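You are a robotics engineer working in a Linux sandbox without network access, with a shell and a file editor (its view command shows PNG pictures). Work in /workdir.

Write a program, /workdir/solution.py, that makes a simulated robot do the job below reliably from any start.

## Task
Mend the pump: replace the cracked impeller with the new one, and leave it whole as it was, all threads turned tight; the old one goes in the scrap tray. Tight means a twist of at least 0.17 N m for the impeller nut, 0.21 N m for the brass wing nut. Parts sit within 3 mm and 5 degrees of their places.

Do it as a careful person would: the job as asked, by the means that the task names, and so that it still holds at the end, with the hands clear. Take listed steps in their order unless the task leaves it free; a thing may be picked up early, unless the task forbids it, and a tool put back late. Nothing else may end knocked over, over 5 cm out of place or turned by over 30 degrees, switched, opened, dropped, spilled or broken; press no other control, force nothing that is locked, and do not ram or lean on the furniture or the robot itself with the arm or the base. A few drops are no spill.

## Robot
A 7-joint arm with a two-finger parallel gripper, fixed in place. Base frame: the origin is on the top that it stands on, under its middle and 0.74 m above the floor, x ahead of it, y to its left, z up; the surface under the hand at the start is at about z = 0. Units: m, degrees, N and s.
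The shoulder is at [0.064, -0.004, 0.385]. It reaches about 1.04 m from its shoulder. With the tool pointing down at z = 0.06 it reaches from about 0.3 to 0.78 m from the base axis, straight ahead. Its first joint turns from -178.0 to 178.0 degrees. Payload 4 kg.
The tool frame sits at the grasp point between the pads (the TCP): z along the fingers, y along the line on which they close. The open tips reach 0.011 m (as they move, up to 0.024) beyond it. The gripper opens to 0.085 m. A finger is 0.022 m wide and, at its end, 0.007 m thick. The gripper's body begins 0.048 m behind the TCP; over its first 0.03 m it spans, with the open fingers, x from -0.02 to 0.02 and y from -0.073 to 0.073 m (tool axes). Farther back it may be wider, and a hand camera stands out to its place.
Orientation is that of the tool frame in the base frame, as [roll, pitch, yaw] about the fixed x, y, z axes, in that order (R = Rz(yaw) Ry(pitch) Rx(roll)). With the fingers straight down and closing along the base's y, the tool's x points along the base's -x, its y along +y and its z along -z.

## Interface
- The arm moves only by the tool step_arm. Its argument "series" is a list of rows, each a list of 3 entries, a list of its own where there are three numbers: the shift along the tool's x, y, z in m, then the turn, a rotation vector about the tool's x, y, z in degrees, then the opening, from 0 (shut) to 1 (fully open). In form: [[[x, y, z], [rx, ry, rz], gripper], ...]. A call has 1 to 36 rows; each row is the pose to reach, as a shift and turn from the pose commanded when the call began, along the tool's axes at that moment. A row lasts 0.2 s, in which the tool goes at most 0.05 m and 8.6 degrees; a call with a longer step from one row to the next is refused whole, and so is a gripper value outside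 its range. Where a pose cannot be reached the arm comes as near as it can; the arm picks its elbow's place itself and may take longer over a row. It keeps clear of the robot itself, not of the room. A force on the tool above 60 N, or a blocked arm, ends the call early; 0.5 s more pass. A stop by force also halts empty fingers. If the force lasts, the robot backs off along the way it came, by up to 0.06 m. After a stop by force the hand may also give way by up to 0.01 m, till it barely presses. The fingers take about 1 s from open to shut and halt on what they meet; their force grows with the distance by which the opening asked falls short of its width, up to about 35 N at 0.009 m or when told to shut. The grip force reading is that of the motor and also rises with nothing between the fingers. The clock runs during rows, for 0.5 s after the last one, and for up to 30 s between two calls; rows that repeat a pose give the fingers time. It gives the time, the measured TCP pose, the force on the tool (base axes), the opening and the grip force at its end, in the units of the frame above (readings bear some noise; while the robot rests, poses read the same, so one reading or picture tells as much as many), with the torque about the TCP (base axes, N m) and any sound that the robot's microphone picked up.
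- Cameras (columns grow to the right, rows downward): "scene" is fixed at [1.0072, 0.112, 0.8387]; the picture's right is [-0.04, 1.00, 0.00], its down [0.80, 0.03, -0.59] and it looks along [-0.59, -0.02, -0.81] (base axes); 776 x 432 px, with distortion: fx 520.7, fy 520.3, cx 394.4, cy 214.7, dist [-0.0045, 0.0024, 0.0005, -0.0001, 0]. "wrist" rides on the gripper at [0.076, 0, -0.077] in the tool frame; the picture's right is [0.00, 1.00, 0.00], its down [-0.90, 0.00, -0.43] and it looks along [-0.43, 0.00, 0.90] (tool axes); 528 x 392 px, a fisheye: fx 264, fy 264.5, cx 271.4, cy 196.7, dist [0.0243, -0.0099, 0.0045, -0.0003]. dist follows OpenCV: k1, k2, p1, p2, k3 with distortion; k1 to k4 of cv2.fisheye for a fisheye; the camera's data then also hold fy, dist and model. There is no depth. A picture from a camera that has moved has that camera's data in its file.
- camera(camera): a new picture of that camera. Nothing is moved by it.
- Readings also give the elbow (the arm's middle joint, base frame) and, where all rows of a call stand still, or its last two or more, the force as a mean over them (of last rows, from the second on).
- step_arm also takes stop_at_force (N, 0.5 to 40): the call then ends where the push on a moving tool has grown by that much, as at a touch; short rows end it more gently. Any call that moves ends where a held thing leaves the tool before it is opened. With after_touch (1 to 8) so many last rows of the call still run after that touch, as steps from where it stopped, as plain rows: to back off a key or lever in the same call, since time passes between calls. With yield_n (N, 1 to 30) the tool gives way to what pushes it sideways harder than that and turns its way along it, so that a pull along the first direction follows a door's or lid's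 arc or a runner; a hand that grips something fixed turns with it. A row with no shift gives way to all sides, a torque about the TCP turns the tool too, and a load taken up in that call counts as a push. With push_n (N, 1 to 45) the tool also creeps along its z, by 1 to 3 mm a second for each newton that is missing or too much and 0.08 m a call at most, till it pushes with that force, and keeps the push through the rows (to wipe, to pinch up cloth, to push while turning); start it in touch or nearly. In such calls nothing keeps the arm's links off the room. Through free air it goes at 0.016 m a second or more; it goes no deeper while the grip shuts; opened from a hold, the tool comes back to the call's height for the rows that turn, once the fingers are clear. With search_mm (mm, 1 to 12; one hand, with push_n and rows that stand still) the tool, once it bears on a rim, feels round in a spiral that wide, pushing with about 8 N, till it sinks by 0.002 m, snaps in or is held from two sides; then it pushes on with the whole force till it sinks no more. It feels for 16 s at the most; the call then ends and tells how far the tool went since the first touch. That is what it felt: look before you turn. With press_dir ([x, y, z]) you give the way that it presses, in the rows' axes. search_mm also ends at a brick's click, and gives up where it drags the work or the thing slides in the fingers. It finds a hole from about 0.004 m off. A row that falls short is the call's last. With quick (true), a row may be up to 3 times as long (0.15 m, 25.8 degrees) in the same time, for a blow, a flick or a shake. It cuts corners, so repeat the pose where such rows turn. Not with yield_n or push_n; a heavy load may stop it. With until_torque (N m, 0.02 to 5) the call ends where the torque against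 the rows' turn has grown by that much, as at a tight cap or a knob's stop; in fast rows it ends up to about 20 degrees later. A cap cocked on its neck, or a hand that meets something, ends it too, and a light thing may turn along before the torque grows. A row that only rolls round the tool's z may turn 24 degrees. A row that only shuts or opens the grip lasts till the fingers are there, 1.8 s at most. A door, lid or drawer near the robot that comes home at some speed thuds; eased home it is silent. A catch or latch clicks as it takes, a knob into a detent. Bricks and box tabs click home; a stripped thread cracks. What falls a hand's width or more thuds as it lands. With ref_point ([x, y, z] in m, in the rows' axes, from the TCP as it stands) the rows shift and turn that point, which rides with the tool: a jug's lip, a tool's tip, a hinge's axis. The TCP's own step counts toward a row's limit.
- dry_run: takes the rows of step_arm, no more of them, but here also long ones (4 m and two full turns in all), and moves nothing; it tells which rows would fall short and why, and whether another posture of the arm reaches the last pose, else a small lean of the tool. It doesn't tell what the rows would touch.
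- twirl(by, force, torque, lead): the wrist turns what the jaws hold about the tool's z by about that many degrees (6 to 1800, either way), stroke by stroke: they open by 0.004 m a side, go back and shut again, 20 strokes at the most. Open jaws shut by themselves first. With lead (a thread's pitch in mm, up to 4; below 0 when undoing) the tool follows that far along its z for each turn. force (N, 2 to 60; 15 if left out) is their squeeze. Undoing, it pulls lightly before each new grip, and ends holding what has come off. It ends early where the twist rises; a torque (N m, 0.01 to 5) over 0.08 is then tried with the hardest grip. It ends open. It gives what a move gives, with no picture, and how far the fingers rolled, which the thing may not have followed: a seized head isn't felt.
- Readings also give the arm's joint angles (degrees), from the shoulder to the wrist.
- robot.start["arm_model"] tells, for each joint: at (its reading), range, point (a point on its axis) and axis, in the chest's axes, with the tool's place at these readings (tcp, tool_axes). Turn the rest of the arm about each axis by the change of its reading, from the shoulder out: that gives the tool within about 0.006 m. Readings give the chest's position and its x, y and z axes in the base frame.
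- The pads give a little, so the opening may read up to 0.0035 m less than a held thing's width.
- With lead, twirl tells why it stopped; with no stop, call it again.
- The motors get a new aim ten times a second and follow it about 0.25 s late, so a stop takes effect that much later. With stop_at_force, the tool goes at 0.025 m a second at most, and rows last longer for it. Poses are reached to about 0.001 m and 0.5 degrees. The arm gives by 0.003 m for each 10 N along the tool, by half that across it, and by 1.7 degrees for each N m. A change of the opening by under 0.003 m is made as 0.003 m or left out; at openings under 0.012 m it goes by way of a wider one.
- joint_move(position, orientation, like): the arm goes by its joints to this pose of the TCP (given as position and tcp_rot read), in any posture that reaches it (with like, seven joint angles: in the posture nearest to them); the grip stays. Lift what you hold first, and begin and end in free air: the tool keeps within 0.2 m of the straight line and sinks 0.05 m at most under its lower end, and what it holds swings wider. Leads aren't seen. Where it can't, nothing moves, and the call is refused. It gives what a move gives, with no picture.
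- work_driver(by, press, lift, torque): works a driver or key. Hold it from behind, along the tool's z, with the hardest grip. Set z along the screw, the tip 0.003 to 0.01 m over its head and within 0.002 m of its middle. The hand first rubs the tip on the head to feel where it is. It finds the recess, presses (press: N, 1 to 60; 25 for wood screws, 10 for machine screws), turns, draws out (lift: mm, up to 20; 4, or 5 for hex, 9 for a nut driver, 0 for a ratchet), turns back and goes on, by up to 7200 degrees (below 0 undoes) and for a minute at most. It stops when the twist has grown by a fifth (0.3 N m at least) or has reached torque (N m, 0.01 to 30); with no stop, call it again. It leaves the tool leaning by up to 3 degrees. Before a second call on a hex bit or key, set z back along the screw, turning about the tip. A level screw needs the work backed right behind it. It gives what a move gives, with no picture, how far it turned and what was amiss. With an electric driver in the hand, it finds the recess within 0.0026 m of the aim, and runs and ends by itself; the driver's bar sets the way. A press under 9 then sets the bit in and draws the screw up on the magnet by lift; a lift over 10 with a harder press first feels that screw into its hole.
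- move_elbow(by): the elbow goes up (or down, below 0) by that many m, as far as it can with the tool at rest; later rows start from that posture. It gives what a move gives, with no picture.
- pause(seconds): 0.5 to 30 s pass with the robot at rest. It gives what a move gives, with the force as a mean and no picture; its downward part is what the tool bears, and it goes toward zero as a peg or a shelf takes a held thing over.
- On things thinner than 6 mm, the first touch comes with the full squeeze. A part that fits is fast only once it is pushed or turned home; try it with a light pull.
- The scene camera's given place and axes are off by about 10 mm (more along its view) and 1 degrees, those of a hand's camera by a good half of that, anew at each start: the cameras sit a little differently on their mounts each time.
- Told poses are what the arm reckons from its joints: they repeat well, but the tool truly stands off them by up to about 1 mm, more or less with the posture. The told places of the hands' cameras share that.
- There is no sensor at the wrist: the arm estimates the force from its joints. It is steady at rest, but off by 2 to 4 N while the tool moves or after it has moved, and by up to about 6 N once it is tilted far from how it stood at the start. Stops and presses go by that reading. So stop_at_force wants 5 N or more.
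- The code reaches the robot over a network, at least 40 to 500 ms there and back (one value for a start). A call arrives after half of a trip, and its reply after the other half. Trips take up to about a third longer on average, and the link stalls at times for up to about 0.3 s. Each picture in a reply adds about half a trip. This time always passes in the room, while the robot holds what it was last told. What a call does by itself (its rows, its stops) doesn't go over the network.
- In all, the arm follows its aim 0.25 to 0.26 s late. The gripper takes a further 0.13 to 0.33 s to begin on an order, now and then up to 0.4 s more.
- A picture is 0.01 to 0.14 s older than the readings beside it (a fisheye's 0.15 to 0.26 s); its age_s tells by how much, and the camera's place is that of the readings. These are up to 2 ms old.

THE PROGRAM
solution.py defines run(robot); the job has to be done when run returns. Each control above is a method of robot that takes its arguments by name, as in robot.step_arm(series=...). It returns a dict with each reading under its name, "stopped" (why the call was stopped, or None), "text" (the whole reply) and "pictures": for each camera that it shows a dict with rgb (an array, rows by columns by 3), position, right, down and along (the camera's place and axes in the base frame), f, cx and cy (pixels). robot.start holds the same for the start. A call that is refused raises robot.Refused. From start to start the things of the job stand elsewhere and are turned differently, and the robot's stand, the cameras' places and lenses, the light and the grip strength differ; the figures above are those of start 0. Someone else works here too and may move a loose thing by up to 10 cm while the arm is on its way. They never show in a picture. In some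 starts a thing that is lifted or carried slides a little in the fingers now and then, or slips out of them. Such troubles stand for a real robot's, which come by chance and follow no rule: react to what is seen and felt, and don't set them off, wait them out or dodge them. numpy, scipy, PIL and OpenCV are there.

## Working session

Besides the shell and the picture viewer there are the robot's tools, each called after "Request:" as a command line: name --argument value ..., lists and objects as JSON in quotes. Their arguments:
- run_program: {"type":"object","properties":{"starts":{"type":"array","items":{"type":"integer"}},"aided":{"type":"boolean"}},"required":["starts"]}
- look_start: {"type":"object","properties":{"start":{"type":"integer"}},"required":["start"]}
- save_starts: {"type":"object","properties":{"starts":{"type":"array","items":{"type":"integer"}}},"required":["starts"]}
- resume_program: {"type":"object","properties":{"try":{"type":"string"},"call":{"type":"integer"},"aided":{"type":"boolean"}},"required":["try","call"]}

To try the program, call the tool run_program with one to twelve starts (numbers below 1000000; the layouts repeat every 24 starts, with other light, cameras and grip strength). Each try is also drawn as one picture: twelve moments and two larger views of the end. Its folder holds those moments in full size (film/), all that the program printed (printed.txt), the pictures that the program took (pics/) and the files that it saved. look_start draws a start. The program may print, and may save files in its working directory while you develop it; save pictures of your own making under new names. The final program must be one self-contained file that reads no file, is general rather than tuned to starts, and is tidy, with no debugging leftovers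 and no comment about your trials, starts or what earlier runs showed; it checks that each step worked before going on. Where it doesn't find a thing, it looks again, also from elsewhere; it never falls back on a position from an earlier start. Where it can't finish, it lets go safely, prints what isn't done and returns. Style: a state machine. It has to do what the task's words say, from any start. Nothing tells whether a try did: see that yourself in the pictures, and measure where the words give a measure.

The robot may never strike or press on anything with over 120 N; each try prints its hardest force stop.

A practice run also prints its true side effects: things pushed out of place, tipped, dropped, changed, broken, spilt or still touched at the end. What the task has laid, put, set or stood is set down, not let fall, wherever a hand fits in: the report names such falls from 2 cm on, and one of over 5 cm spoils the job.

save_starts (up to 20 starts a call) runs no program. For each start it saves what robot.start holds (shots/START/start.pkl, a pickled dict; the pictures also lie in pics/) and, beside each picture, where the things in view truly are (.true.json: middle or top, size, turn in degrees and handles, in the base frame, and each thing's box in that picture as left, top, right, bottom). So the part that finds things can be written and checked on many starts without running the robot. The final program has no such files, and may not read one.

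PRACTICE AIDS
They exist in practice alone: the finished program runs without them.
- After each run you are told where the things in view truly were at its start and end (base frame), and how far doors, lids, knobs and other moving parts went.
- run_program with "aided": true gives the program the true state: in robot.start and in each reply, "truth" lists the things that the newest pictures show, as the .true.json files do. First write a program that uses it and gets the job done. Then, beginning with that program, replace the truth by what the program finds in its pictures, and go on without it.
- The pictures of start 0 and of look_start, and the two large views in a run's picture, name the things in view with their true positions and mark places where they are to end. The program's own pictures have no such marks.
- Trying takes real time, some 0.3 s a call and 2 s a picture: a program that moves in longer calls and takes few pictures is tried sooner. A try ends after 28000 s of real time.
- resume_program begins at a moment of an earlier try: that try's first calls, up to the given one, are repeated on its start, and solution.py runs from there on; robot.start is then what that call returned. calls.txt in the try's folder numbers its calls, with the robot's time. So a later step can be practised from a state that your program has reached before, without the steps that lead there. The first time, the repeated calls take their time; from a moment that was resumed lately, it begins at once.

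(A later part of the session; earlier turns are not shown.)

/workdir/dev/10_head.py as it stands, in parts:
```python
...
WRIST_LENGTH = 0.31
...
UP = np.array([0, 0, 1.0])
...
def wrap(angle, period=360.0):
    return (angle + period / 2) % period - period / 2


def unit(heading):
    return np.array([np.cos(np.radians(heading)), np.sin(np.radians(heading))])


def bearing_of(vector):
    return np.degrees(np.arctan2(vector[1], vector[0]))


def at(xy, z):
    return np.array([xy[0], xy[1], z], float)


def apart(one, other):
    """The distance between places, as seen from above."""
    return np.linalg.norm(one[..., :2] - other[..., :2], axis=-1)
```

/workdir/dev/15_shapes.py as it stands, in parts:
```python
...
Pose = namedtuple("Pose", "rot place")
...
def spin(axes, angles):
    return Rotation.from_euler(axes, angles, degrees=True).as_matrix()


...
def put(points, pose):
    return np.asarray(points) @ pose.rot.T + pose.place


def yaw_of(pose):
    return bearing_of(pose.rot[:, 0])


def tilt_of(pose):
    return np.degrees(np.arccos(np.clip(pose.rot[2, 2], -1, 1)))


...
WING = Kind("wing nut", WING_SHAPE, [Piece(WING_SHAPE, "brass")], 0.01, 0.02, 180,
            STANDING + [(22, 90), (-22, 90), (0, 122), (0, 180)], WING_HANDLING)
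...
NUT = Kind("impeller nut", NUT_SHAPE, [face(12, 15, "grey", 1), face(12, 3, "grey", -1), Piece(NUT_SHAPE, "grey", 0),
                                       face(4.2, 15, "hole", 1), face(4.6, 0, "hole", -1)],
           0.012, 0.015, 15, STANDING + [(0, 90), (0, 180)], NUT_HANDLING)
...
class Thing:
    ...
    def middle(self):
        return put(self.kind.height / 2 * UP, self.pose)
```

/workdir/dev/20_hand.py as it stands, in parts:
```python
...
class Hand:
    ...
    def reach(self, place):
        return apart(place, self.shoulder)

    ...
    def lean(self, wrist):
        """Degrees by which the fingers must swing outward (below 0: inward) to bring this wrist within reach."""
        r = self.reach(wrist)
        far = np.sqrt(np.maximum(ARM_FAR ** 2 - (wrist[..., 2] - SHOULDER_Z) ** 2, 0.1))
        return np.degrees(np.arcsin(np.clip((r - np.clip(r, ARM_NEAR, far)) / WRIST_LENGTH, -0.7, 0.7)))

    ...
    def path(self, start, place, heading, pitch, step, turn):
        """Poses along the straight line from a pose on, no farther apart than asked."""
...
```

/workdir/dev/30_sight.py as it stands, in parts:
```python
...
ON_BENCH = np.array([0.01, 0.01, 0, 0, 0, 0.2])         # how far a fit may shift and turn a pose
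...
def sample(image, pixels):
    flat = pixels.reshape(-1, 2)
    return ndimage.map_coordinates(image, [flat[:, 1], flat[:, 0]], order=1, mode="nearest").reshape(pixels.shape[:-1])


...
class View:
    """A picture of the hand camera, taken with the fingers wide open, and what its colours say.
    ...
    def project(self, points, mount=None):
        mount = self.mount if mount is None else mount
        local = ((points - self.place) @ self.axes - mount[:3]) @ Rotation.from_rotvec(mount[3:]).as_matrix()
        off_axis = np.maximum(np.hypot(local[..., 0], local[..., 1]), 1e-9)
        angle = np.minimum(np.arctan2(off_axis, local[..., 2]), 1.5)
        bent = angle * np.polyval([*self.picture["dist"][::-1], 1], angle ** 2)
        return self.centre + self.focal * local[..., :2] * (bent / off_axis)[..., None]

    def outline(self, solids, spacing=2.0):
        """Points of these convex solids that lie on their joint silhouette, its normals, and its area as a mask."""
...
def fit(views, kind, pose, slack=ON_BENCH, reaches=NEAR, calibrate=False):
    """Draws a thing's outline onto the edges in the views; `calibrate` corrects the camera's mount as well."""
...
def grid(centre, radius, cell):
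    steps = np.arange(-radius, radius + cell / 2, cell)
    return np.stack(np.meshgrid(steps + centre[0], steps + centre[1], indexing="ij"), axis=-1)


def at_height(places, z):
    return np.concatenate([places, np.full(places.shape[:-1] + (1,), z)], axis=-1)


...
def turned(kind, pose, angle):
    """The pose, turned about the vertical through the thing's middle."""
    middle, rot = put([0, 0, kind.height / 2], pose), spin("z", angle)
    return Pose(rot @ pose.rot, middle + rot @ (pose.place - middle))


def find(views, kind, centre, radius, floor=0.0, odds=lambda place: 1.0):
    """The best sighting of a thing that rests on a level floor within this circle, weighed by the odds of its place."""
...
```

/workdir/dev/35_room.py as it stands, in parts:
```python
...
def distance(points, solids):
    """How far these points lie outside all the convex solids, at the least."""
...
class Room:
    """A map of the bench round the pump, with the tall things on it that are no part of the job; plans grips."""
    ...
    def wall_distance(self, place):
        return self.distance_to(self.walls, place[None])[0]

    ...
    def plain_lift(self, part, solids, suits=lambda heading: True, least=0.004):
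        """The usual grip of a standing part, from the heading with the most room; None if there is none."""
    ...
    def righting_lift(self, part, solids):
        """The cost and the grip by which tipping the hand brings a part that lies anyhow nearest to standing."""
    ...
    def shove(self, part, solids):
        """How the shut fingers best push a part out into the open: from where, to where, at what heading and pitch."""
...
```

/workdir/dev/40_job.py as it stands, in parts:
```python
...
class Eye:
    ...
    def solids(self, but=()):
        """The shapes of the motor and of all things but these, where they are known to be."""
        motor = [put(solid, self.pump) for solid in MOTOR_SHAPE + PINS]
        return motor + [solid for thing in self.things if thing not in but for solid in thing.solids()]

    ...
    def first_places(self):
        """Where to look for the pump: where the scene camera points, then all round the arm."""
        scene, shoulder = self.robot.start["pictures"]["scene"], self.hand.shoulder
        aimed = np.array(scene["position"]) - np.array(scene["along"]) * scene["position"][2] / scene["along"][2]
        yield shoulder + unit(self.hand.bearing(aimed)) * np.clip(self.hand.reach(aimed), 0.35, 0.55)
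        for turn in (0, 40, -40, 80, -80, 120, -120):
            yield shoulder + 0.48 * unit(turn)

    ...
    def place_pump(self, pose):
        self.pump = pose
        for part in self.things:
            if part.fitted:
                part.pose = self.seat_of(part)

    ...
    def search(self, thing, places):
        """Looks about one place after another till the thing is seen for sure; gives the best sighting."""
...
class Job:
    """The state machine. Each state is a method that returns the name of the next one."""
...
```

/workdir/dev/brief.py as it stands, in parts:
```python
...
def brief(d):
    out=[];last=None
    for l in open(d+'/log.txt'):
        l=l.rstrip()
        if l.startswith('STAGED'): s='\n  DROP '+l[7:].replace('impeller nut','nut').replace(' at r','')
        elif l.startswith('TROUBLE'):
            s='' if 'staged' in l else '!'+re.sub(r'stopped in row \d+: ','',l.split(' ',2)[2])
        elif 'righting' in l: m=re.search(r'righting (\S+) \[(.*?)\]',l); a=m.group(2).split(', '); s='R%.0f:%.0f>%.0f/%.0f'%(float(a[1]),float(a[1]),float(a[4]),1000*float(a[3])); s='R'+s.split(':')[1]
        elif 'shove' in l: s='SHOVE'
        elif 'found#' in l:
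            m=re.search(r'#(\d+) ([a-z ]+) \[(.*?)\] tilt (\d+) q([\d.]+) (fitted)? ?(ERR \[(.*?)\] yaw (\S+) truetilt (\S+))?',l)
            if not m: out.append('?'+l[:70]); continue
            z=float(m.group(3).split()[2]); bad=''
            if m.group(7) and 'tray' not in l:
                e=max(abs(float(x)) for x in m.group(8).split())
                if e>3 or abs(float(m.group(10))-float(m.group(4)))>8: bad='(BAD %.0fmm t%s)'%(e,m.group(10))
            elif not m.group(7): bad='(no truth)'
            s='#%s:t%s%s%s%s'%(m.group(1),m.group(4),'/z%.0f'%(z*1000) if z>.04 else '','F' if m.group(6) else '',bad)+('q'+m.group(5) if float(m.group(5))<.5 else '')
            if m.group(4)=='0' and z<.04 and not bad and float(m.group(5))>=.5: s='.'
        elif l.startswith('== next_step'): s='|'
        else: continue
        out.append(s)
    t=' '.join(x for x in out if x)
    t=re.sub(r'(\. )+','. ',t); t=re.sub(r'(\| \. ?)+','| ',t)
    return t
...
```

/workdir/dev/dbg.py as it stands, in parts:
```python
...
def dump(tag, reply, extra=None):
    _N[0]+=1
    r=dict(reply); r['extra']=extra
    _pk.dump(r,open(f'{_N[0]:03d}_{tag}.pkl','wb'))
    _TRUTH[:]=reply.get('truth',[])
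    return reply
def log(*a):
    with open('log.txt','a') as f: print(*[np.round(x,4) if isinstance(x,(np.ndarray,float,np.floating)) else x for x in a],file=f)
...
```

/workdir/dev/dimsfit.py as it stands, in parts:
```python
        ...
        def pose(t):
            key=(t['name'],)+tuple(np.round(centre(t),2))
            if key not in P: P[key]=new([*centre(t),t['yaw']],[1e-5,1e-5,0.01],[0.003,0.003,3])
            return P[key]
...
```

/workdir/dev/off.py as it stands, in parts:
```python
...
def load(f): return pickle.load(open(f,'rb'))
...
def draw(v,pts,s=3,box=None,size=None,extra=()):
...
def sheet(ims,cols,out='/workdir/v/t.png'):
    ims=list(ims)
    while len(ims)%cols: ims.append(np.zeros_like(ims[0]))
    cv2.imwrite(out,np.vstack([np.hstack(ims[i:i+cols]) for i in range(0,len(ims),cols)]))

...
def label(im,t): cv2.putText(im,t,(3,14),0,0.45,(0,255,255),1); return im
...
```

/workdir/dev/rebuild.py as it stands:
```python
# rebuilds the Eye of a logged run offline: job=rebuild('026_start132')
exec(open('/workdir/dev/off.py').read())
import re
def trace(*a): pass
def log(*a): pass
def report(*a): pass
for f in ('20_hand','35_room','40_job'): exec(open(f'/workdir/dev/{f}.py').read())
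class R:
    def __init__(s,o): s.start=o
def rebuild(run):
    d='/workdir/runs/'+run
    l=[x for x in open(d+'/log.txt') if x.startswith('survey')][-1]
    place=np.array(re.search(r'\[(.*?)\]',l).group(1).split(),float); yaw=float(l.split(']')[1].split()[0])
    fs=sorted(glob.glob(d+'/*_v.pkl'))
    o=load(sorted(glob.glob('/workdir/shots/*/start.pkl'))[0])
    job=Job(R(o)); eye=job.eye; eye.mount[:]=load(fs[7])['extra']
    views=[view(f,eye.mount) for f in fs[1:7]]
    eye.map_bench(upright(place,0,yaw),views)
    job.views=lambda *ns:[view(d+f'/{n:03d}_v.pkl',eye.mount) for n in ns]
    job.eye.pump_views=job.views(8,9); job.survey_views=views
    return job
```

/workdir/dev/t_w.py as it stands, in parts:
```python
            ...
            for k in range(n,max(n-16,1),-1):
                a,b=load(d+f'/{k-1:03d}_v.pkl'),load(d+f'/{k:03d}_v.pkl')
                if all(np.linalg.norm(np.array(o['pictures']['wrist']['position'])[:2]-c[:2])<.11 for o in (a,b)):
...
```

```bash
cd /workdir/dev && grep -n -A22 "STAGED new" ../runs/027_start160/log.txt | cut -c1-140; cat > /tmp/t.py <<'EOF'
exec(open('/workdir/dev/rebuild.py').read())
job=rebuild('027_start160'); eye=job.eye
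c=np.array([.285,.233,.013]); print(eye.room.wall_distance(c), job.hand.reach(c))
fs=sorted(glob.glob('/workdir/runs/027_start160/*_v.pkl')); ims=[]
for n in range(len(fs)-5,len(fs)+1):
    v=job.views(n)[0]; im=v.picture['rgb'][...,::-1].copy()
    for p in v.project(eye.room.cells[eye.room.walls]): cv2.circle(im,tuple(p.astype(int).tolist()),1,(255,0,0),-1)
    cv2.circle(im,tuple(v.project(c).astype(int).tolist()),20,(0,255,0),1); ims.append(im)
sheet(ims,3)
EOF
python3 /tmp/t.py
```

```text
125:STAGED new impeller at r 0.0207
126-TROUBLE build staged drop 5 1114.0
127-== recover new impeller 1114.0
128-  pump 0.7528 [-0.0453 -0.1758] -0.3782
129-  on pump [0.0, -0.08]
130-  look new impeller [0.4895 0.1265] 0.0 0.0012
131-  grasp new impeller [0.4898 0.1264 0.1242] 12.938
132-  look new impeller [ 0.3645 -0.09  ] 0.0 0.0
133-  look new impeller [ 0.6145 -0.09  ] 0.0 0.0
134-  look new impeller [0.7395 0.1265] 0.0 0.0
135-TROUBLE recover the new impeller is nowhere to be seen 1169.5
136-== recover new impeller 1169.5
137-  pump 0.7561 [-0.1443 -0.4622] -0.4033
138-  on pump [0.0, -0.08]
139-  look new impeller [0.4895 0.1265] 0.0 0.0025
140-  grasp new impeller [0.4896 0.1264 0.1239] 12.938
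141-  look new impeller [ 0.3645 -0.09  ] 0.0 0.0
142-  look new impeller [ 0.6145 -0.09  ] 0.0 0.0
143-  look new impeller [0.7395 0.1265] 0.0 0.0
144-TROUBLE recover the new impeller is nowhere to be seen 1217.9
145-== recover new impeller 1217.9
146-  pump 0.78 [-0.0577 -0.3863] -0.4072
147-  on pump [0.0, -0.08]
0.11965039649846251 0.3237604670122651
```

View /workdir/v/t.png

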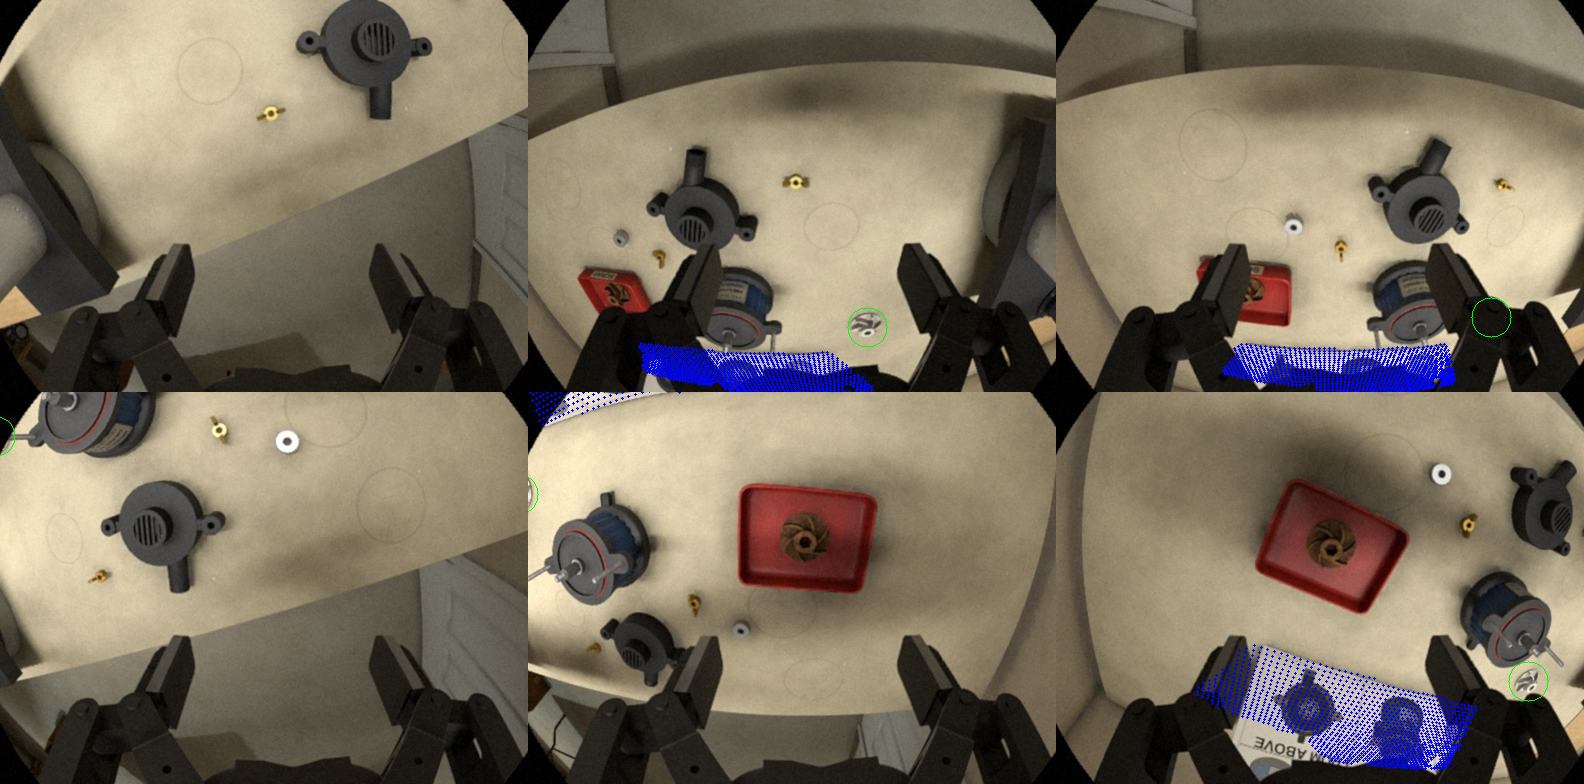

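```bash
cd /workdir/dev && cat > moved2.py <<'EOF'
import sys,glob,pickle,numpy as np
d=sys.argv[1]; last={}
for f in sorted(glob.glob(d+'/*_v.pkl')):
    o=pickle.load(open(f,'rb'))
    for t in o.get('truth',[]):
        if t['name'] in sys.argv[2:]:
            p=(tuple(t.get('centre',t.get('top'))),t['yaw'])
            if t['name'] in last and (np.abs(np.array(p[0])-last[t['name']][0]).max()>.002): print(f[-9:],o['time'],t['name'],last[t['name']],'->',p)
            last[t['name']]=p
EOF
python3 moved2.py ../runs/027_start151 'drain pump leaflet'; python3 moved2.py ../runs/027_start150 'scrap tray';python3 moved2.py ../runs/027_start153 'scrap tray';python3 moved2.py ../runs/027_start157 'pump motor'; cat > /tmp/t.py <<'EOF'
exec(open('/workdir/dev/off.py').read())
ims=[]
for run,ns in (('027_start158',(33,34)),('027_start150',(62,63)),('027_start154',(16,17)),('027_start155',(16,17)),('027_start157',(140,141)),('027_start161',(28,29))):
    for n in ns:
        o=load(f'/workdir/runs/{run}/{n:03d}_v.pkl'); ims.append(label(np.ascontiguousarray((255*(o['pictures']['wrist']['rgb'][20:320,110:430,::-1]/255.)**.7).astype(np.uint8)),run[-3:]+' %d'%n))
sheet(ims,6)
EOF
python3 /tmp/t.py
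```

```text
Traceback (most recent call last):
  File "/workdir/dev/moved2.py", line 8, in <module>
    if t['name'] in last and (np.abs(np.array(p[0])-last[t['name']][0]).max()>.002): print(f[-9:],o['time'],t['name'],last[t['name']],'->',p)
                                                                                                  ~^^^^^^^^
KeyError: 'time'
Traceback (most recent call last):
  File "/workdir/dev/moved2.py", line 8, in <module>
    if t['name'] in last and (np.abs(np.array(p[0])-last[t['name']][0]).max()>.002): print(f[-9:],o['time'],t['name'],last[t['name']],'->',p)
                                                                                                  ~^^^^^^^^
KeyError: 'time'
Traceback (most recent call last):
  File "/workdir/dev/moved2.py", line 8, in <module>
    if t['name'] in last and (np.abs(np.array(p[0])-last[t['name']][0]).max()>.002): print(f[-9:],o['time'],t['name'],last[t['name']],'->',p)
                                                                                                  ~^^^^^^^^
KeyError: 'time'
Traceback (most recent call last):
  File "/workdir/dev/moved2.py", line 8, in <module>
    if t['name'] in last and (np.abs(np.array(p[0])-last[t['name']][0]).max()>.002): print(f[-9:],o['time'],t['name'],last[t['name']],'->',p)
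                                                                                                  ~^^^^^^^^
KeyError: 'time'
```

View /workdir/v/t.png

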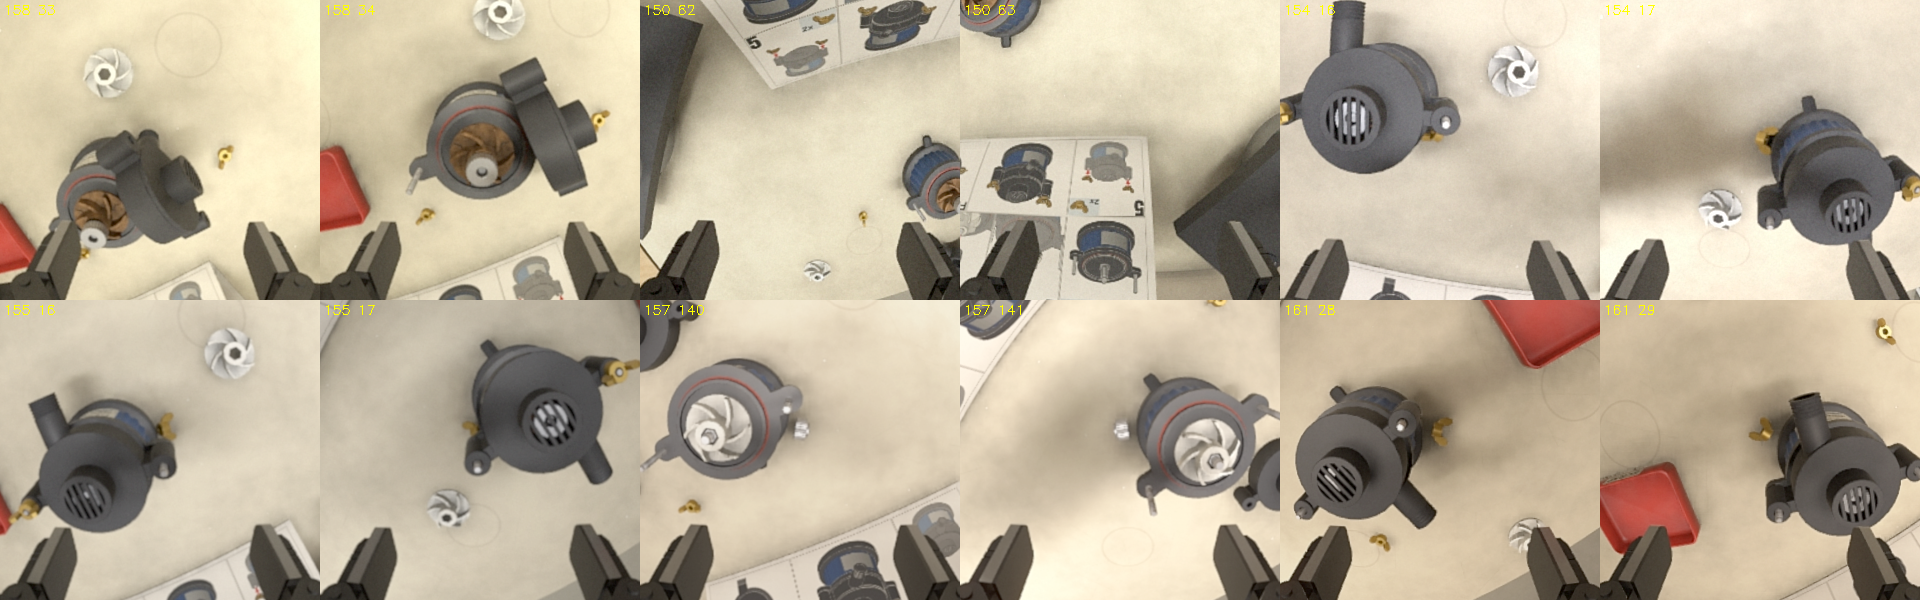

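```bash
cd /workdir/dev && sed -i "s/o\['time'\],//" moved2.py; python3 moved2.py ../runs/027_start151 'drain pump leaflet'; python3 moved2.py ../runs/027_start150 'scrap tray';python3 moved2.py ../runs/027_start153 'scrap tray';python3 moved2.py ../runs/027_start157 'pump motor'; grep -n "found#\|shove\|righting\|grasp\|down \|TROUBLE" ../runs/027_start151/log.txt | sed -n '/#165/,/#183/p' | cut -c1-150
```

```text
102_v.pkl drain pump leaflet ((0.358, 0.353, 0.133), 64.0) -> ((0.355, 0.355, 0.133), 63.0)
118_v.pkl drain pump leaflet ((0.355, 0.355, 0.133), 63.0) -> ((0.346, 0.362, 0.133), 59.0)
140_v.pkl scrap tray ((0.713, 0.335, 0.016), 41.0) -> ((0.716, 0.338, 0.016), 41.0)
148_v.pkl scrap tray ((0.293, 0.549, 0.016), -3.0) -> ((0.293, 0.551, 0.016), -4.0)
154_v.pkl scrap tray ((0.293, 0.551, 0.016), -4.0) -> ((0.292, 0.554, 0.016), -6.0)
016_v.pkl pump motor ((0.533, 0.16, 0.061), 45.0) -> ((0.535, 0.162, 0.061), 49.0)
225:  found#165 housing [0.617  0.1881 0.026 ] tilt 180 q0.77  ERR [ 1.  1. -0.] yaw -0 truetilt 180
227:  found#167 housing [0.6171 0.1882 0.026 ] tilt 180 q0.89  ERR [1. 1. 0.] yaw -0 truetilt 180
228:  shove [0.5695 0.2647 0.0291] [0.6286 0.1942 0.0291] 42.5646 -30.0
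230:  found#169 housing [0.6482 0.1359 0.026 ] tilt 180 q0.78  ERR [1. 1. 0.] yaw -0 truetilt 180
231:  shove [0.6619 0.2227 0.0288] [0.6619 0.1307 0.0288] 99.7119 15.0
233:  found#171 housing [0.6611 0.0683 0.026 ] tilt 180 q0.84  ERR [2. 0. 0.] yaw 0 truetilt 180
234:  righting 180.0 [-23.945, 0.0, 0.047, 0.025, 0.0] [0.621  0.1036 0.056 ]
235:  grasp housing [0.6204 0.1041 0.0555] -34.393
236:TROUBLE recover the fingers missed the housing 2331.8
239:  found#175 housing [0.7493 0.0556 0.026 ] tilt 180 q0.84  ERR [ 1.  1. -0.] yaw 0 truetilt 180
241:  found#177 housing [0.7495 0.0558 0.026 ] tilt 180 q0.94  ERR [ 2.  1. -0.] yaw 0 truetilt 180
242:  righting 180.0 [-24.819, 0.0, 0.047, 0.025, 0.0] [0.7154 0.0892 0.056 ]
243:  grasp housing [0.7154 0.0897 0.056 ] -32.5499
244:  down 0.0002 [0.3737 0.0546 0.056 ] 33.0879
246:  found#179 housing [0.4186 0.0735 0.026 ] tilt 180 q0.92  ERR [ 2.  2. -0.] yaw -0 truetilt 180
247:  righting 180.0 [42.757, 0.0, 0.047, 0.025, 0.0] [0.3703 0.0507 0.056 ]
248:  grasp housing [0.3703 0.0505 0.056 ] 33.5159
249:  down -0.0002 [0.4485 0.0469 0.056 ] 129.8461
251:  found#181 housing [0.423 0.094 0.026] tilt 180 q0.96  ERR [1. 1. 0.] yaw -0 truetilt 180
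252:  righting 180.0 [-43.159, -45.0, 0.047, 0.025, 90.0] [0.4557 0.0414 0.0548]
253:  grasp housing [0.456  0.0418 0.0549] -49.0973
254:  down -0.0102 [0.4468 0.0382 0.0852] 101.0923
256:  found#183 housing [0.4104 0.0886 0.026 ] tilt 0 q0.86  ERR [ 1.  2. -0.] yaw 1 truetilt 0
```

```bash
cd /workdir/dev && sed -n '/found#99 /,/found#119/p' ../runs/027_start151/log.txt | cut -c1-170; sed -n '/found#13 /,/found#17/p' ../runs/027_start157/log.txt | cut -c1-170; cat > /tmp/t.py <<'EOF'
exec(open('/workdir/dev/rebuild.py').read())
job=rebuild('027_start151'); eye=job.eye; ims=[]
for v in job.views(100,101)+job.survey_views[:1]:
    im=v.picture['rgb'][...,::-1].copy()
    for p in v.project(eye.room.cells[eye.room.walls]): cv2.circle(im,tuple(p.astype(int).tolist()),1,(255,0,0),-1)
    ims.append(im)
sheet(ims,3)
EOF
python3 /tmp/t.py
```

```text
  found#99 new impeller [0.3046 0.1043 0.0166] tilt 141 q0.42  ERR [ 2. -1. -0.] yaw 15 truetilt 141
  look new impeller [0.3046 0.1043] 0.4836 0.0
  found#101 new impeller [0.305  0.1064 0.0166] tilt 141 q0.60  ERR [ 2.  1. -0.] yaw 30 truetilt 141
  righting 141.0 [-28.471, -45.0, 0.078, 0.056, 60.0] [0.3115 0.1029 0.031 ]
TROUBLE recover something is in the way of the fingers 1425.7
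== recover new impeller 1425.7
  look new impeller [0.305  0.1064] 0.3184 0.0
  pump 0.7184 [0.3707 0.1578] 0.0462
  on pump [0.0, 0.01, 0.08]
  look new impeller [0.54   0.1551] 0.0449 0.0782
  grasp new impeller [0.5402 0.1555 0.1236] -2.771
  look new impeller [ 0.415  -0.0614] 0.2541 0.0
  look new impeller [ 0.665  -0.0614] 0.0 0.0
  look new impeller [0.665  0.3717] 0.0278 0.0
  look new impeller [0.79   0.1551] 0.0 0.0
  found#115 new impeller [0.3052 0.1064 0.0166] tilt 141 q0.44  ERR [ 2.  1. -0.] yaw -25 truetilt 141
  look new impeller [0.3052 0.1064] 0.4615 0.0
  found#117 new impeller [0.305  0.1051 0.0166] tilt 141 q0.58  ERR [ 2.  0. -0.] yaw 21 truetilt 141
  righting 141.0 [143.221, 60.0, 0.078, 0.056, -45.0] [0.3116 0.1001 0.0271]
  grasp new impeller [0.3123 0.0997 0.0274] 121.5597
  down -0.0097 [0.4264 0.0734 0.0319] -118.3741
  look new impeller [0.4309 0.0852] 0.8759 0.0
  found#119 new impeller [0.4287 0.0816 0.0125] tilt 0 q1.00  ERR [ 2.  1. -0.] yaw 0 truetilt 0
  found#13 wing nut [0.6098 0.1073 0.0098] tilt 180 q0.75  ERR [-1.  0. -0.] yaw -1 truetilt 180
  look wing nut [0.6098 0.1073] 0.7659 0.0
  found#15 wing nut [0.61   0.1072 0.0098] tilt 180 q0.89  ERR [-1.  0. -0.] yaw -1 truetilt 180
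  righting 180.0 [116.519, 45.0, 0.053, 0.031, 0.0] [0.6138 0.0996 0.0251]
  grasp wing nut [0.6144 0.0998 0.0249] 106.3113
  down 0.0015 [0.6902 0.0283 0.0249] 59.6242
  look wing nut [0.6881 0.0243] 0.8083 0.0
  found#17 wing nut [0.6905 0.0236 0.0078] tilt 90 q0.93  ERR [-1. -0.  1.] yaw -0 truetilt 90
```

View /workdir/v/t.png

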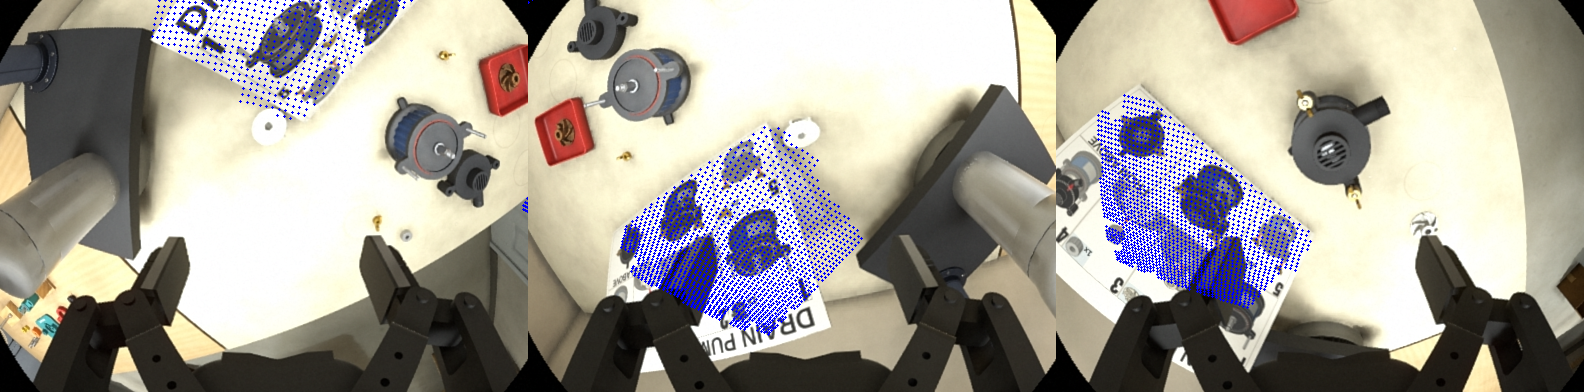

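```bash
cd /workdir/dev && cat > t_near.py <<'EOF'
exec(open('/workdir/dev/rebuild.py').read())
import types
if os.path.exists('/tmp/rooms.pk'): ROOMS=load('/tmp/rooms.pk')
else:
    ROOMS=[]
    for d in sorted(glob.glob('/workdir/runs/02[57]_*')):
        if d.endswith(('132','156')): continue
        j=rebuild(d.split('/')[-1]); ROOMS.append((tuple(j.eye.pump),j.eye.room.cells,j.eye.room.walls,j.tray.pose and tuple(j.tray.pose)))
    pickle.dump(ROOMS,open('/tmp/rooms.pk','wb'))
def world(k):
    pump,cells,walls,tray=ROOMS[k%len(ROOMS)]
    job=Job(R(load(sorted(glob.glob('/workdir/shots/*/start.pkl'))[0]))); eye=job.eye; eye.place_pump(Pose(*pump)); job.tray.pose=tray and Pose(*tray)
    room=Room.__new__(Room); room.hand,room.centre,room.cells,room.walls=job.hand,pump[1],cells,walls; room.shunned=np.zeros_like(walls); eye.room=room
    job.hand.pos=pump[1]; return job
def cases(N,seed=0,kind=WING):
    rng=np.random.default_rng(seed)
    for n in range(N):
        job=world(n); eye=job.eye; pump=eye.pump; side=rng.integers(2); part=job.wings[side]; part.fitted=False
        sol=eye.solids(but=[part])
        while True:
            turn,tip=kind.rests[rng.integers(len(kind.rests))]; rot=spin('z',rng.uniform(0,360))@spin('zx',[turn,tip])
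            r=rng.uniform(0.06,0.08); c=pump.place+at(r*unit(yaw_of(pump)+180*(1-side)+rng.uniform(-50,50)),0)
            part.pose=Pose(rot,c-rot[:,2]*[1,1,0]*kind.height/2-UP*(np.vstack(kind.shape)@rot[2]).min())
            if distance(np.vstack(part.solids()),sol).min()>0.0005: break
        yield n,job,part
def solve(job,part):
    eye=job.eye; sol=eye.solids(but=[part]); keep=part.pose
    for it in range(4):
        if (tilt_of(part.pose)<1 and eye.room.plain_lift(part,sol)) or eye.room.righting_lift(part,sol)[1] is not None: part.pose=keep; return it
        try: plan=eye.room.shove(part,sol)
        except Trouble: break
        if plan is None: break
        s,e=plan[:2]
        L=np.linalg.norm(e-s); part.pose=part.pose._replace(place=part.pose.place+(e-s)/L*{37:.025,67:.025,62:.05,92:.05,122:.08}[round(L*1000)])
    part.pose=keep; return -1
if __name__=='__main__':
  mode=sys.argv[1]; out=[]; t0=time.time()
  for n,job,part in cases(40):
    eye=job.eye; pump=eye.pump
    far=job.hand.reach(part.middle())>job.hand.reach(pump.place)
    r=solve(job,part); s='%d%s:%d'%(n,'F' if far else 'N',r)
    if r<0 and mode=='relax':
        def at_ease(self,rots,places):
            w=places-WRIST_LENGTH*rots[...,2]; return self.lean(w)==0
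        job.hand.at_ease=types.MethodType(at_ease,job.hand); s+='>%d'%solve(job,part)
    if r<0 and mode=='pump':
        away=bearing_of(pump.place-part.middle())
        for a in (-80,80,-50,50):
            eye.place_pump(pump._replace(place=pump.place+at(.04*unit(away+a),0))); s+='>%d'%solve(job,part)
    out.append(s)
  print(mode,' '.join(out),'%.0fs'%(time.time()-t0))
EOF
OMP_NUM_THREADS=1 python3 -c "
__name__='x'
exec(open('/workdir/dev/t_near.py').read())"; (OMP_NUM_THREADS=1 timeout 450 python3 t_near.py relax & OMP_NUM_THREADS=1 timeout 450 python3 t_near.py pump; wait)
```

```text
relax 0F:1 1F:2 2F:0 3F:-1>-1 4F:-1>-1 5N:0 6F:-1>-1 7F:0 8N:1 9F:-1>-1 10N:0 11N:0 12F:1 13N:2 14N:2 15F:1 16F:1 17F:-1>-1 18N:0 19F:-1>-1 20F:0 21F:-1>-1 22N:-1>1 23F:-1>-1 24N:0 25F:0 26F:-1>-1 27F:-1>-1 28N:-1>2 29N:3 30N:-1>1 31F:2 32N:1 33N:0 34N:1 35N:2 36F:2 37F:1 38N:-1>3 39F:1 195s
pump 0F:1 1F:2 2F:0 3F:-1>1>0>0>0 4F:-1>0>0>0>0 5N:0 6F:-1>1>2>1>1 7F:0 8N:1 9F:-1>1>0>0>0 10N:0 11N:0 12F:1 13N:2 14N:2 15F:1 16F:1 17F:-1>0>0>0>0 18N:0 19F:-1>1>0>0>0 20F:0 21F:-1>0>0>0>0 22N:-1>0>2>0>1 23F:-1>1>1>0>0 24N:0 25F:0 26F:-1>1>0>0>0 27F:-1>1>0>0>0 28N:-1>2>1>3>1 29N:3 30N:-1>0>0>0>0 31F:2 32N:1 33N:0 34N:1 35N:2 36F:2 37F:1 38N:-1>0>1>0>1 39F:1 230s
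```

```bash
cd /workdir/dev && cat > t_right.py <<'EOF'
import re,glob,collections,sys
S=collections.defaultdict(list)
for d in sorted(sum([glob.glob('/workdir/runs/'+p+'_*') for p in sys.argv[1:]],[])):
    L=open(d+'/log.txt').read().split('\n')
    for i,l in enumerate(L):
        m=re.match(r'  righting (\S+) \[(.*?)\]',l)
        if not m: continue
        a=[float(x) for x in m.group(2).split(', ')]; kind=[re.search(r'#\d+ ([a-z ]+) ',x).group(1) for x in L[:i] if 'found#' in x][-1]
        res='?'; down=False
        for x in L[i+1:]:
            if x.startswith('  down'): down=True
            if x.startswith('TROUBLE'): res='miss' if 'missed' in x else 'way' if 'in the way' in x else ('lost' if ('left' in x or 'slipped' in x) else x[16:40]); break
            if 'found#' in x: res='t'+re.search(r'tilt (\d+)',x).group(1); break
        S[(kind.split()[-1] if 'wing' not in kind else 'wing',round(float(m.group(1))),round(a[3]*1000),int(a[1]),int(a[4]))].append(res)
for k in sorted(S): print('%s t%d g%d %d>%d:'%k,' '.join('%s*%d'%x if x[1]>1 else x[0] for x in collections.Counter(S[k]).items()),end=' | ')
EOF
python3 t_right.py 025 026 027
```

```text
Traceback (most recent call last):
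  File "/workdir/dev/t_right.py", line 8, in <module>
    a=[float(x) for x in m.group(2).split(', ')]; kind=[re.search(r'#\d+ ([a-z ]+) ',x).group(1) for x in L[:i] if 'found#' in x][-1]
       ~~~~~^^^
ValueError: could not convert string to float: '-1.225969e+02 -1.500000e+01  2.560000e-02  3.600000e-03 -1.500000e+01'
```

```bash
cd /workdir/dev && sed -i "s/m.group(2).split(', ')/m.group(2).replace(',',' ').split()/" t_right.py && python3 t_right.py 025 026 027
```

```text
housing t11 g44 -15>0: lost | housing t12 g44 15>0: t0 | housing t13 g44 15>0: lost | housing t159 g25 -15>0: t180 | housing t180 g25 -45>90: t0*8 there is no room on the  | housing t180 g25 -30>-30: miss*2 | housing t180 g25 -15>-15: miss t180*40 the housing does not com*5 | housing t180 g25 0>0: t180*8 lost miss*7 | housing t180 g25 15>15: t180 | housing t180 g25 30>30: miss*3 | impeller t0 g23 -15>-15: t0*5 | impeller t0 g23 0>0: t0*3 | impeller t10 g56 0>0: lost | impeller t22 g23 0>15: t0 | impeller t28 g23 15>-15: t0 | impeller t56 g23 30>-30: t0 | impeller t138 g56 -30>60: t0 | impeller t139 g56 0>0: t141 | impeller t141 g56 -45>60: it found no way there; n t0 way | impeller t141 g56 0>0: t141 | impeller t141 g56 15>15: t141 | impeller t141 g56 45>-45: t0 | impeller t141 g56 60>-45: t0 | impeller t142 g56 60>-45: t0 | impeller t180 g56 -45>75: t0 | impeller t180 g56 15>-15: t180 | nut t0 g24 -15>-15: t0*4 | nut t13 g24 0>-15: t180 | nut t90 g15 15>0: t90 | nut t90 g24 -30>60: t90 miss lost*2 t0*2 | nut t90 g24 -15>60: t0*4 t90*3 t180*2 lost | nut t90 g24 0>0: t90 | nut t90 g24 0>60: t90*2 t0*2 | nut t90 g24 15>-45: t0*2 way | nut t90 g24 30>-45: t0 | nut t180 g24 -15>60: t90 | nut t180 g24 0>60: t180*2 | nut t180 g24 45>-30: t90 | nut t180 g24 60>-30: t90*8 lost | wing t0 g4 -15>-15: t0*6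 lost | wing t0 g4 0>0: t0 | wing t0 g4 60>60: t0 | wing t0 g31 -30>-30: t0*2 | wing t0 g31 -15>-15: t0*3 | wing t0 g31 0>0: t0*2 | wing t0 g31 60>60: t0 | wing t90 g19 -45>0: t90 | wing t90 g19 -30>0: t90*2 | wing t90 g19 -15>0: t90 lost | wing t90 g19 45>0: t122 | wing t90 g29 -45>45: t0 | wing t90 g29 -15>60: t0 | wing t90 g29 0>60: miss*4 t0*7 lost*3 | wing t90 g29 45>-45: miss | wing t90 g29 60>-30: miss*4 way | wing t122 g31 -45>60: lost t0 | wing t122 g31 -30>60: t0*2 lost | wing t122 g31 -15>-45: t90 | wing t122 g31 0>30: t90 | wing t122 g31 60>-45: t0*2 | wing t180 g16 -30>60: t0 | wing t180 g31 45>0: t90 | 
```

```bash
cd /workdir/dev && cat > t_n.py <<'EOF'
exec(open('/workdir/dev/off.py').read())
import re
cache='/tmp/ncases.pk'
if not os.path.exists(cache):
    C=[]
    for d in sorted(glob.glob('/workdir/runs/02[567]_*')):
        seen=set()
        for l in open(d+'/log.txt'):
            m=re.match(r'  found#(\d+) impeller nut \[(.*?)\] tilt (\d+) q([\d.]+).*truetilt (\d+)',l)
            if not m: continue
            n=int(m.group(1)); c=np.array(m.group(2).split(),float); key=tuple((c*100).round())
            if c[2]>.03 or key in seen: continue
            for k in range(n,max(n-16,1),-1):
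                a,b=load(d+f'/{k-1:03d}_v.pkl'),load(d+f'/{k:03d}_v.pkl')
                if all(np.linalg.norm(np.array(o['pictures']['wrist']['position'])[:2]-c[:2])<.1 for o in (a,b)):
                    t=[t for t in a['truth']+b['truth'] if t['name']=='impeller nut']
                    if t: seen.add(key); C.append((d[-3:],k,c,t[0],a['pictures']['wrist'],b['pictures']['wrist'],b['extra']))
                    break
    pickle.dump(C,open(cache,'wb'))
C=load(cache); ims=[]
if __name__=='__main__':
  for d,k,c,t,a,b,mount in C:
    if t['tilt']!=90: continue
    vs=[View(p,mount) for p in (a,b)]; s=find(vs,NUT,c,.02)
    print(d,k,'q%.2f e%.1f t%d ax%.0f yaw%.0f'%(s.quality,np.linalg.norm(put([0,0,.0075],s.pose)-t['centre'])*1000,tilt_of(s.pose),bearing_of(s.pose.rot[:,2]),t['yaw']),end=' | ')
    if len(ims)<60:
      for v in vs: ims.append(label(draw(v,v.outline([put(x,s.pose) for x in NUT.shape],4)[0],box=(v.project(c),20),size=150),'%s %d'%(d,k)))
  print(t); sheet(ims,10)
EOF
OMP_NUM_THREADS=1 python3 t_n.py
```

```text
120 51 q0.46 e1.4 t89 ax140 yaw23 | 122 55 q0.36 e3.3 t89 ax-17 yaw37 | 122 57 q0.49 e2.6 t89 ax-172 yaw-87 | 137 145 q0.45 e3.6 t89 ax-28 yaw-171 | 137 147 q0.57 e2.5 t89 ax171 yaw76 | 138 75 q0.58 e3.9 t89 ax-117 yaw154 | 150 137 q0.40 e4.2 t89 ax-152 yaw-131 | 150 143 q0.47 e1.0 t89 ax26 yaw-131 | 150 145 q0.55 e0.8 t89 ax-23 yaw-91 | 150 147 q0.62 e1.0 t89 ax180 yaw89 | 150 149 q0.59 e1.7 t89 ax173 yaw89 | 151 53 q0.54 e2.6 t89 ax-157 yaw116 | 151 141 q0.36 e3.7 t89 ax-148 yaw9 | 151 151 q0.56 e1.1 t89 ax161 yaw-117 | 152 53 q0.46 e1.1 t89 ax-11 yaw-68 | 153 55 q0.54 e2.0 t89 ax20 yaw75 | 153 99 q0.55 e1.7 t89 ax-114 yaw-18 | 157 51 q0.45 e0.4 t89 ax150 yaw28 | 157 63 q0.47 e0.7 t89 ax-139 yaw-8 | 157 67 q0.61 e2.0 t89 ax-3 yaw-89 | 157 85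 q0.47 e1.3 t89 ax139 yaw13 | 157 89 q0.45 e1.1 t89 ax-131 yaw-179 | 157 91 q0.62 e2.4 t89 ax6 yaw-85 | 157 139 q0.79 e0.6 t89 ax14 yaw-70 | 160 59 q0.50 e1.0 t89 ax-137 yaw-5 | 160 63 q0.50 e3.0 t89 ax-125 yaw-11 | {'name': 'impeller nut', 'centre': [0.66, 0.01, 0.008], 'size': [0.024, 0.024, 0.015], 'yaw': 18.0, 'tilt': 0, 'foot_top_z': [0.0, 0.015]}
```

View /workdir/v/t.png

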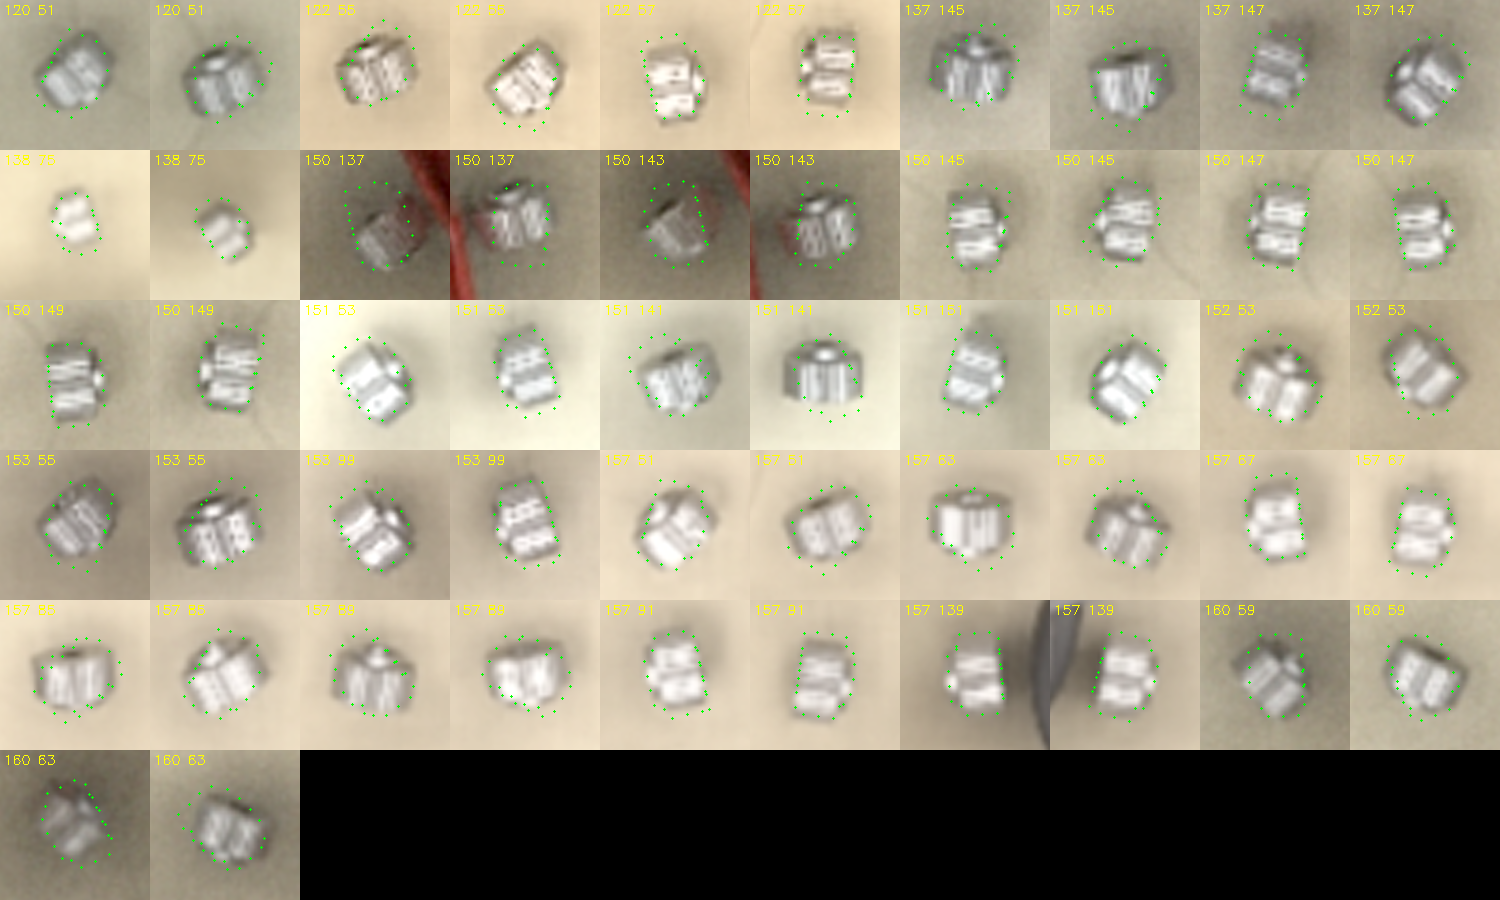

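```bash
cd /workdir/dev && cat > /tmp/t.py <<'EOF'
__name__='x'
exec(open('/workdir/dev/t_n.py').read())
def grain(views,middle):
    spots=at_height(grid(middle,0.006,0.0005),0.023); wave=0j
    w=np.exp(-(apart(spots,middle)/0.005)**2)
    for v in views:
        gy,gx=np.gradient(sample(v.logs[...,1],v.project(spots)))
        wave+=(w*(gy+1j*gx)**2).sum()
    return np.angle(wave,deg=True)/2+90
E=[]
for d,k,c,t,a,b,mount in C:
    if t['tilt']!=90: continue
    vs=[View(p,mount) for p in (a,b)]; s=find(vs,NUT,c,.02); m=put([0,0,.0075],s.pose)
    ax=grain(vs,m); res=[]
    for sense in (0,180):
        p=turned(NUT,s.pose,ax+sense-bearing_of(s.pose.rot[:,2]))
        f=fit(vs,NUT,p,ON_BENCH*[1,1,0,0,0,0.01]); mm=put([0,0,.0075],f.pose); res.append((f,np.linalg.norm((mm-t['centre'])[:2])*1000))
    f,e=max(res,key=lambda r:r[0].quality); mm=put([0,0,.0075],f.pose); ax2=grain(vs,mm)
    E.append((wrap(bearing_of(s.pose.rot[:,2])-t['yaw']-90,180),wrap(ax-t['yaw']-90,180),wrap(ax2-t['yaw']-90,180),np.linalg.norm((m-t['centre'])[:2])*1000,e,s.quality,f.quality))
    if len(ims)<60:
      for v in vs: ims.append(label(draw(v,v.outline([put(x,f.pose) for x in NUT.shape],4)[0],box=(v.project(c),20),size=150,extra=[v.project(put([0,0,.0015],f.pose)+.0075*UP)]),'%s %d'%(d,k)))
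E=np.array(E); np.set_printoptions(linewidth=200,suppress=True); print(E.T[:3].round()); print(E.T[3:].round(2)); sheet(ims,10)
EOF
OMP_NUM_THREADS=1 python3 /tmp/t.py
```

```text
[[ 27.  36.   5.  53.   5.  -1.  69.  67. -22.   1.  -6.  -3. -67.   8. -33.  35.  -6.  32. -41.  -4.  36. -42.   1.  -6. -42. -24.]
 [  2.   1.  10.   1.  -1. -13.   7.   2.   2.   6.   0.  -2.  15.   4.  -6.  -6.   4.   8. -14.  13.   3.  -1.  -3.   5.   4.  -2.]
 [  0.   1.   8.   1.   0. -12.  -1.  -1.   6.   5.   1.  -2.  -3.   4.  -8.  -1.   4.   6. -17.  13.  -4.  -2.  -2.   4.   7.  -4.]]
[[1.44 3.32 2.55 3.56 2.52 3.9  4.17 0.98 0.81 1.04 1.73 2.64 3.74 1.08 1.06 1.97 1.67 0.43 0.74 2.   1.28 1.07 2.43 0.58 0.99 3.04]
 [2.49 4.23 2.91 3.73 2.72 3.25 4.03 1.93 1.17 1.21 2.09 2.82 4.31 1.31 2.13 2.46 2.   0.17 1.45 1.88 2.77 1.21 2.14 0.16 1.25 2.95]
 [0.46 0.36 0.49 0.45 0.57 0.58 0.4  0.47 0.55 0.62 0.59 0.54 0.36 0.56 0.46 0.54 0.55 0.45 0.47 0.61 0.47 0.45 0.62 0.79 0.5  0.5 ]
 [0.37 0.3  0.46 0.36 0.54 0.56 0.34 0.3  0.53 0.59 0.56 0.53 0.3  0.52 0.44 0.41 0.52 0.36 0.41 0.53 0.37 0.36 0.61 0.75 0.4  0.43]]
```

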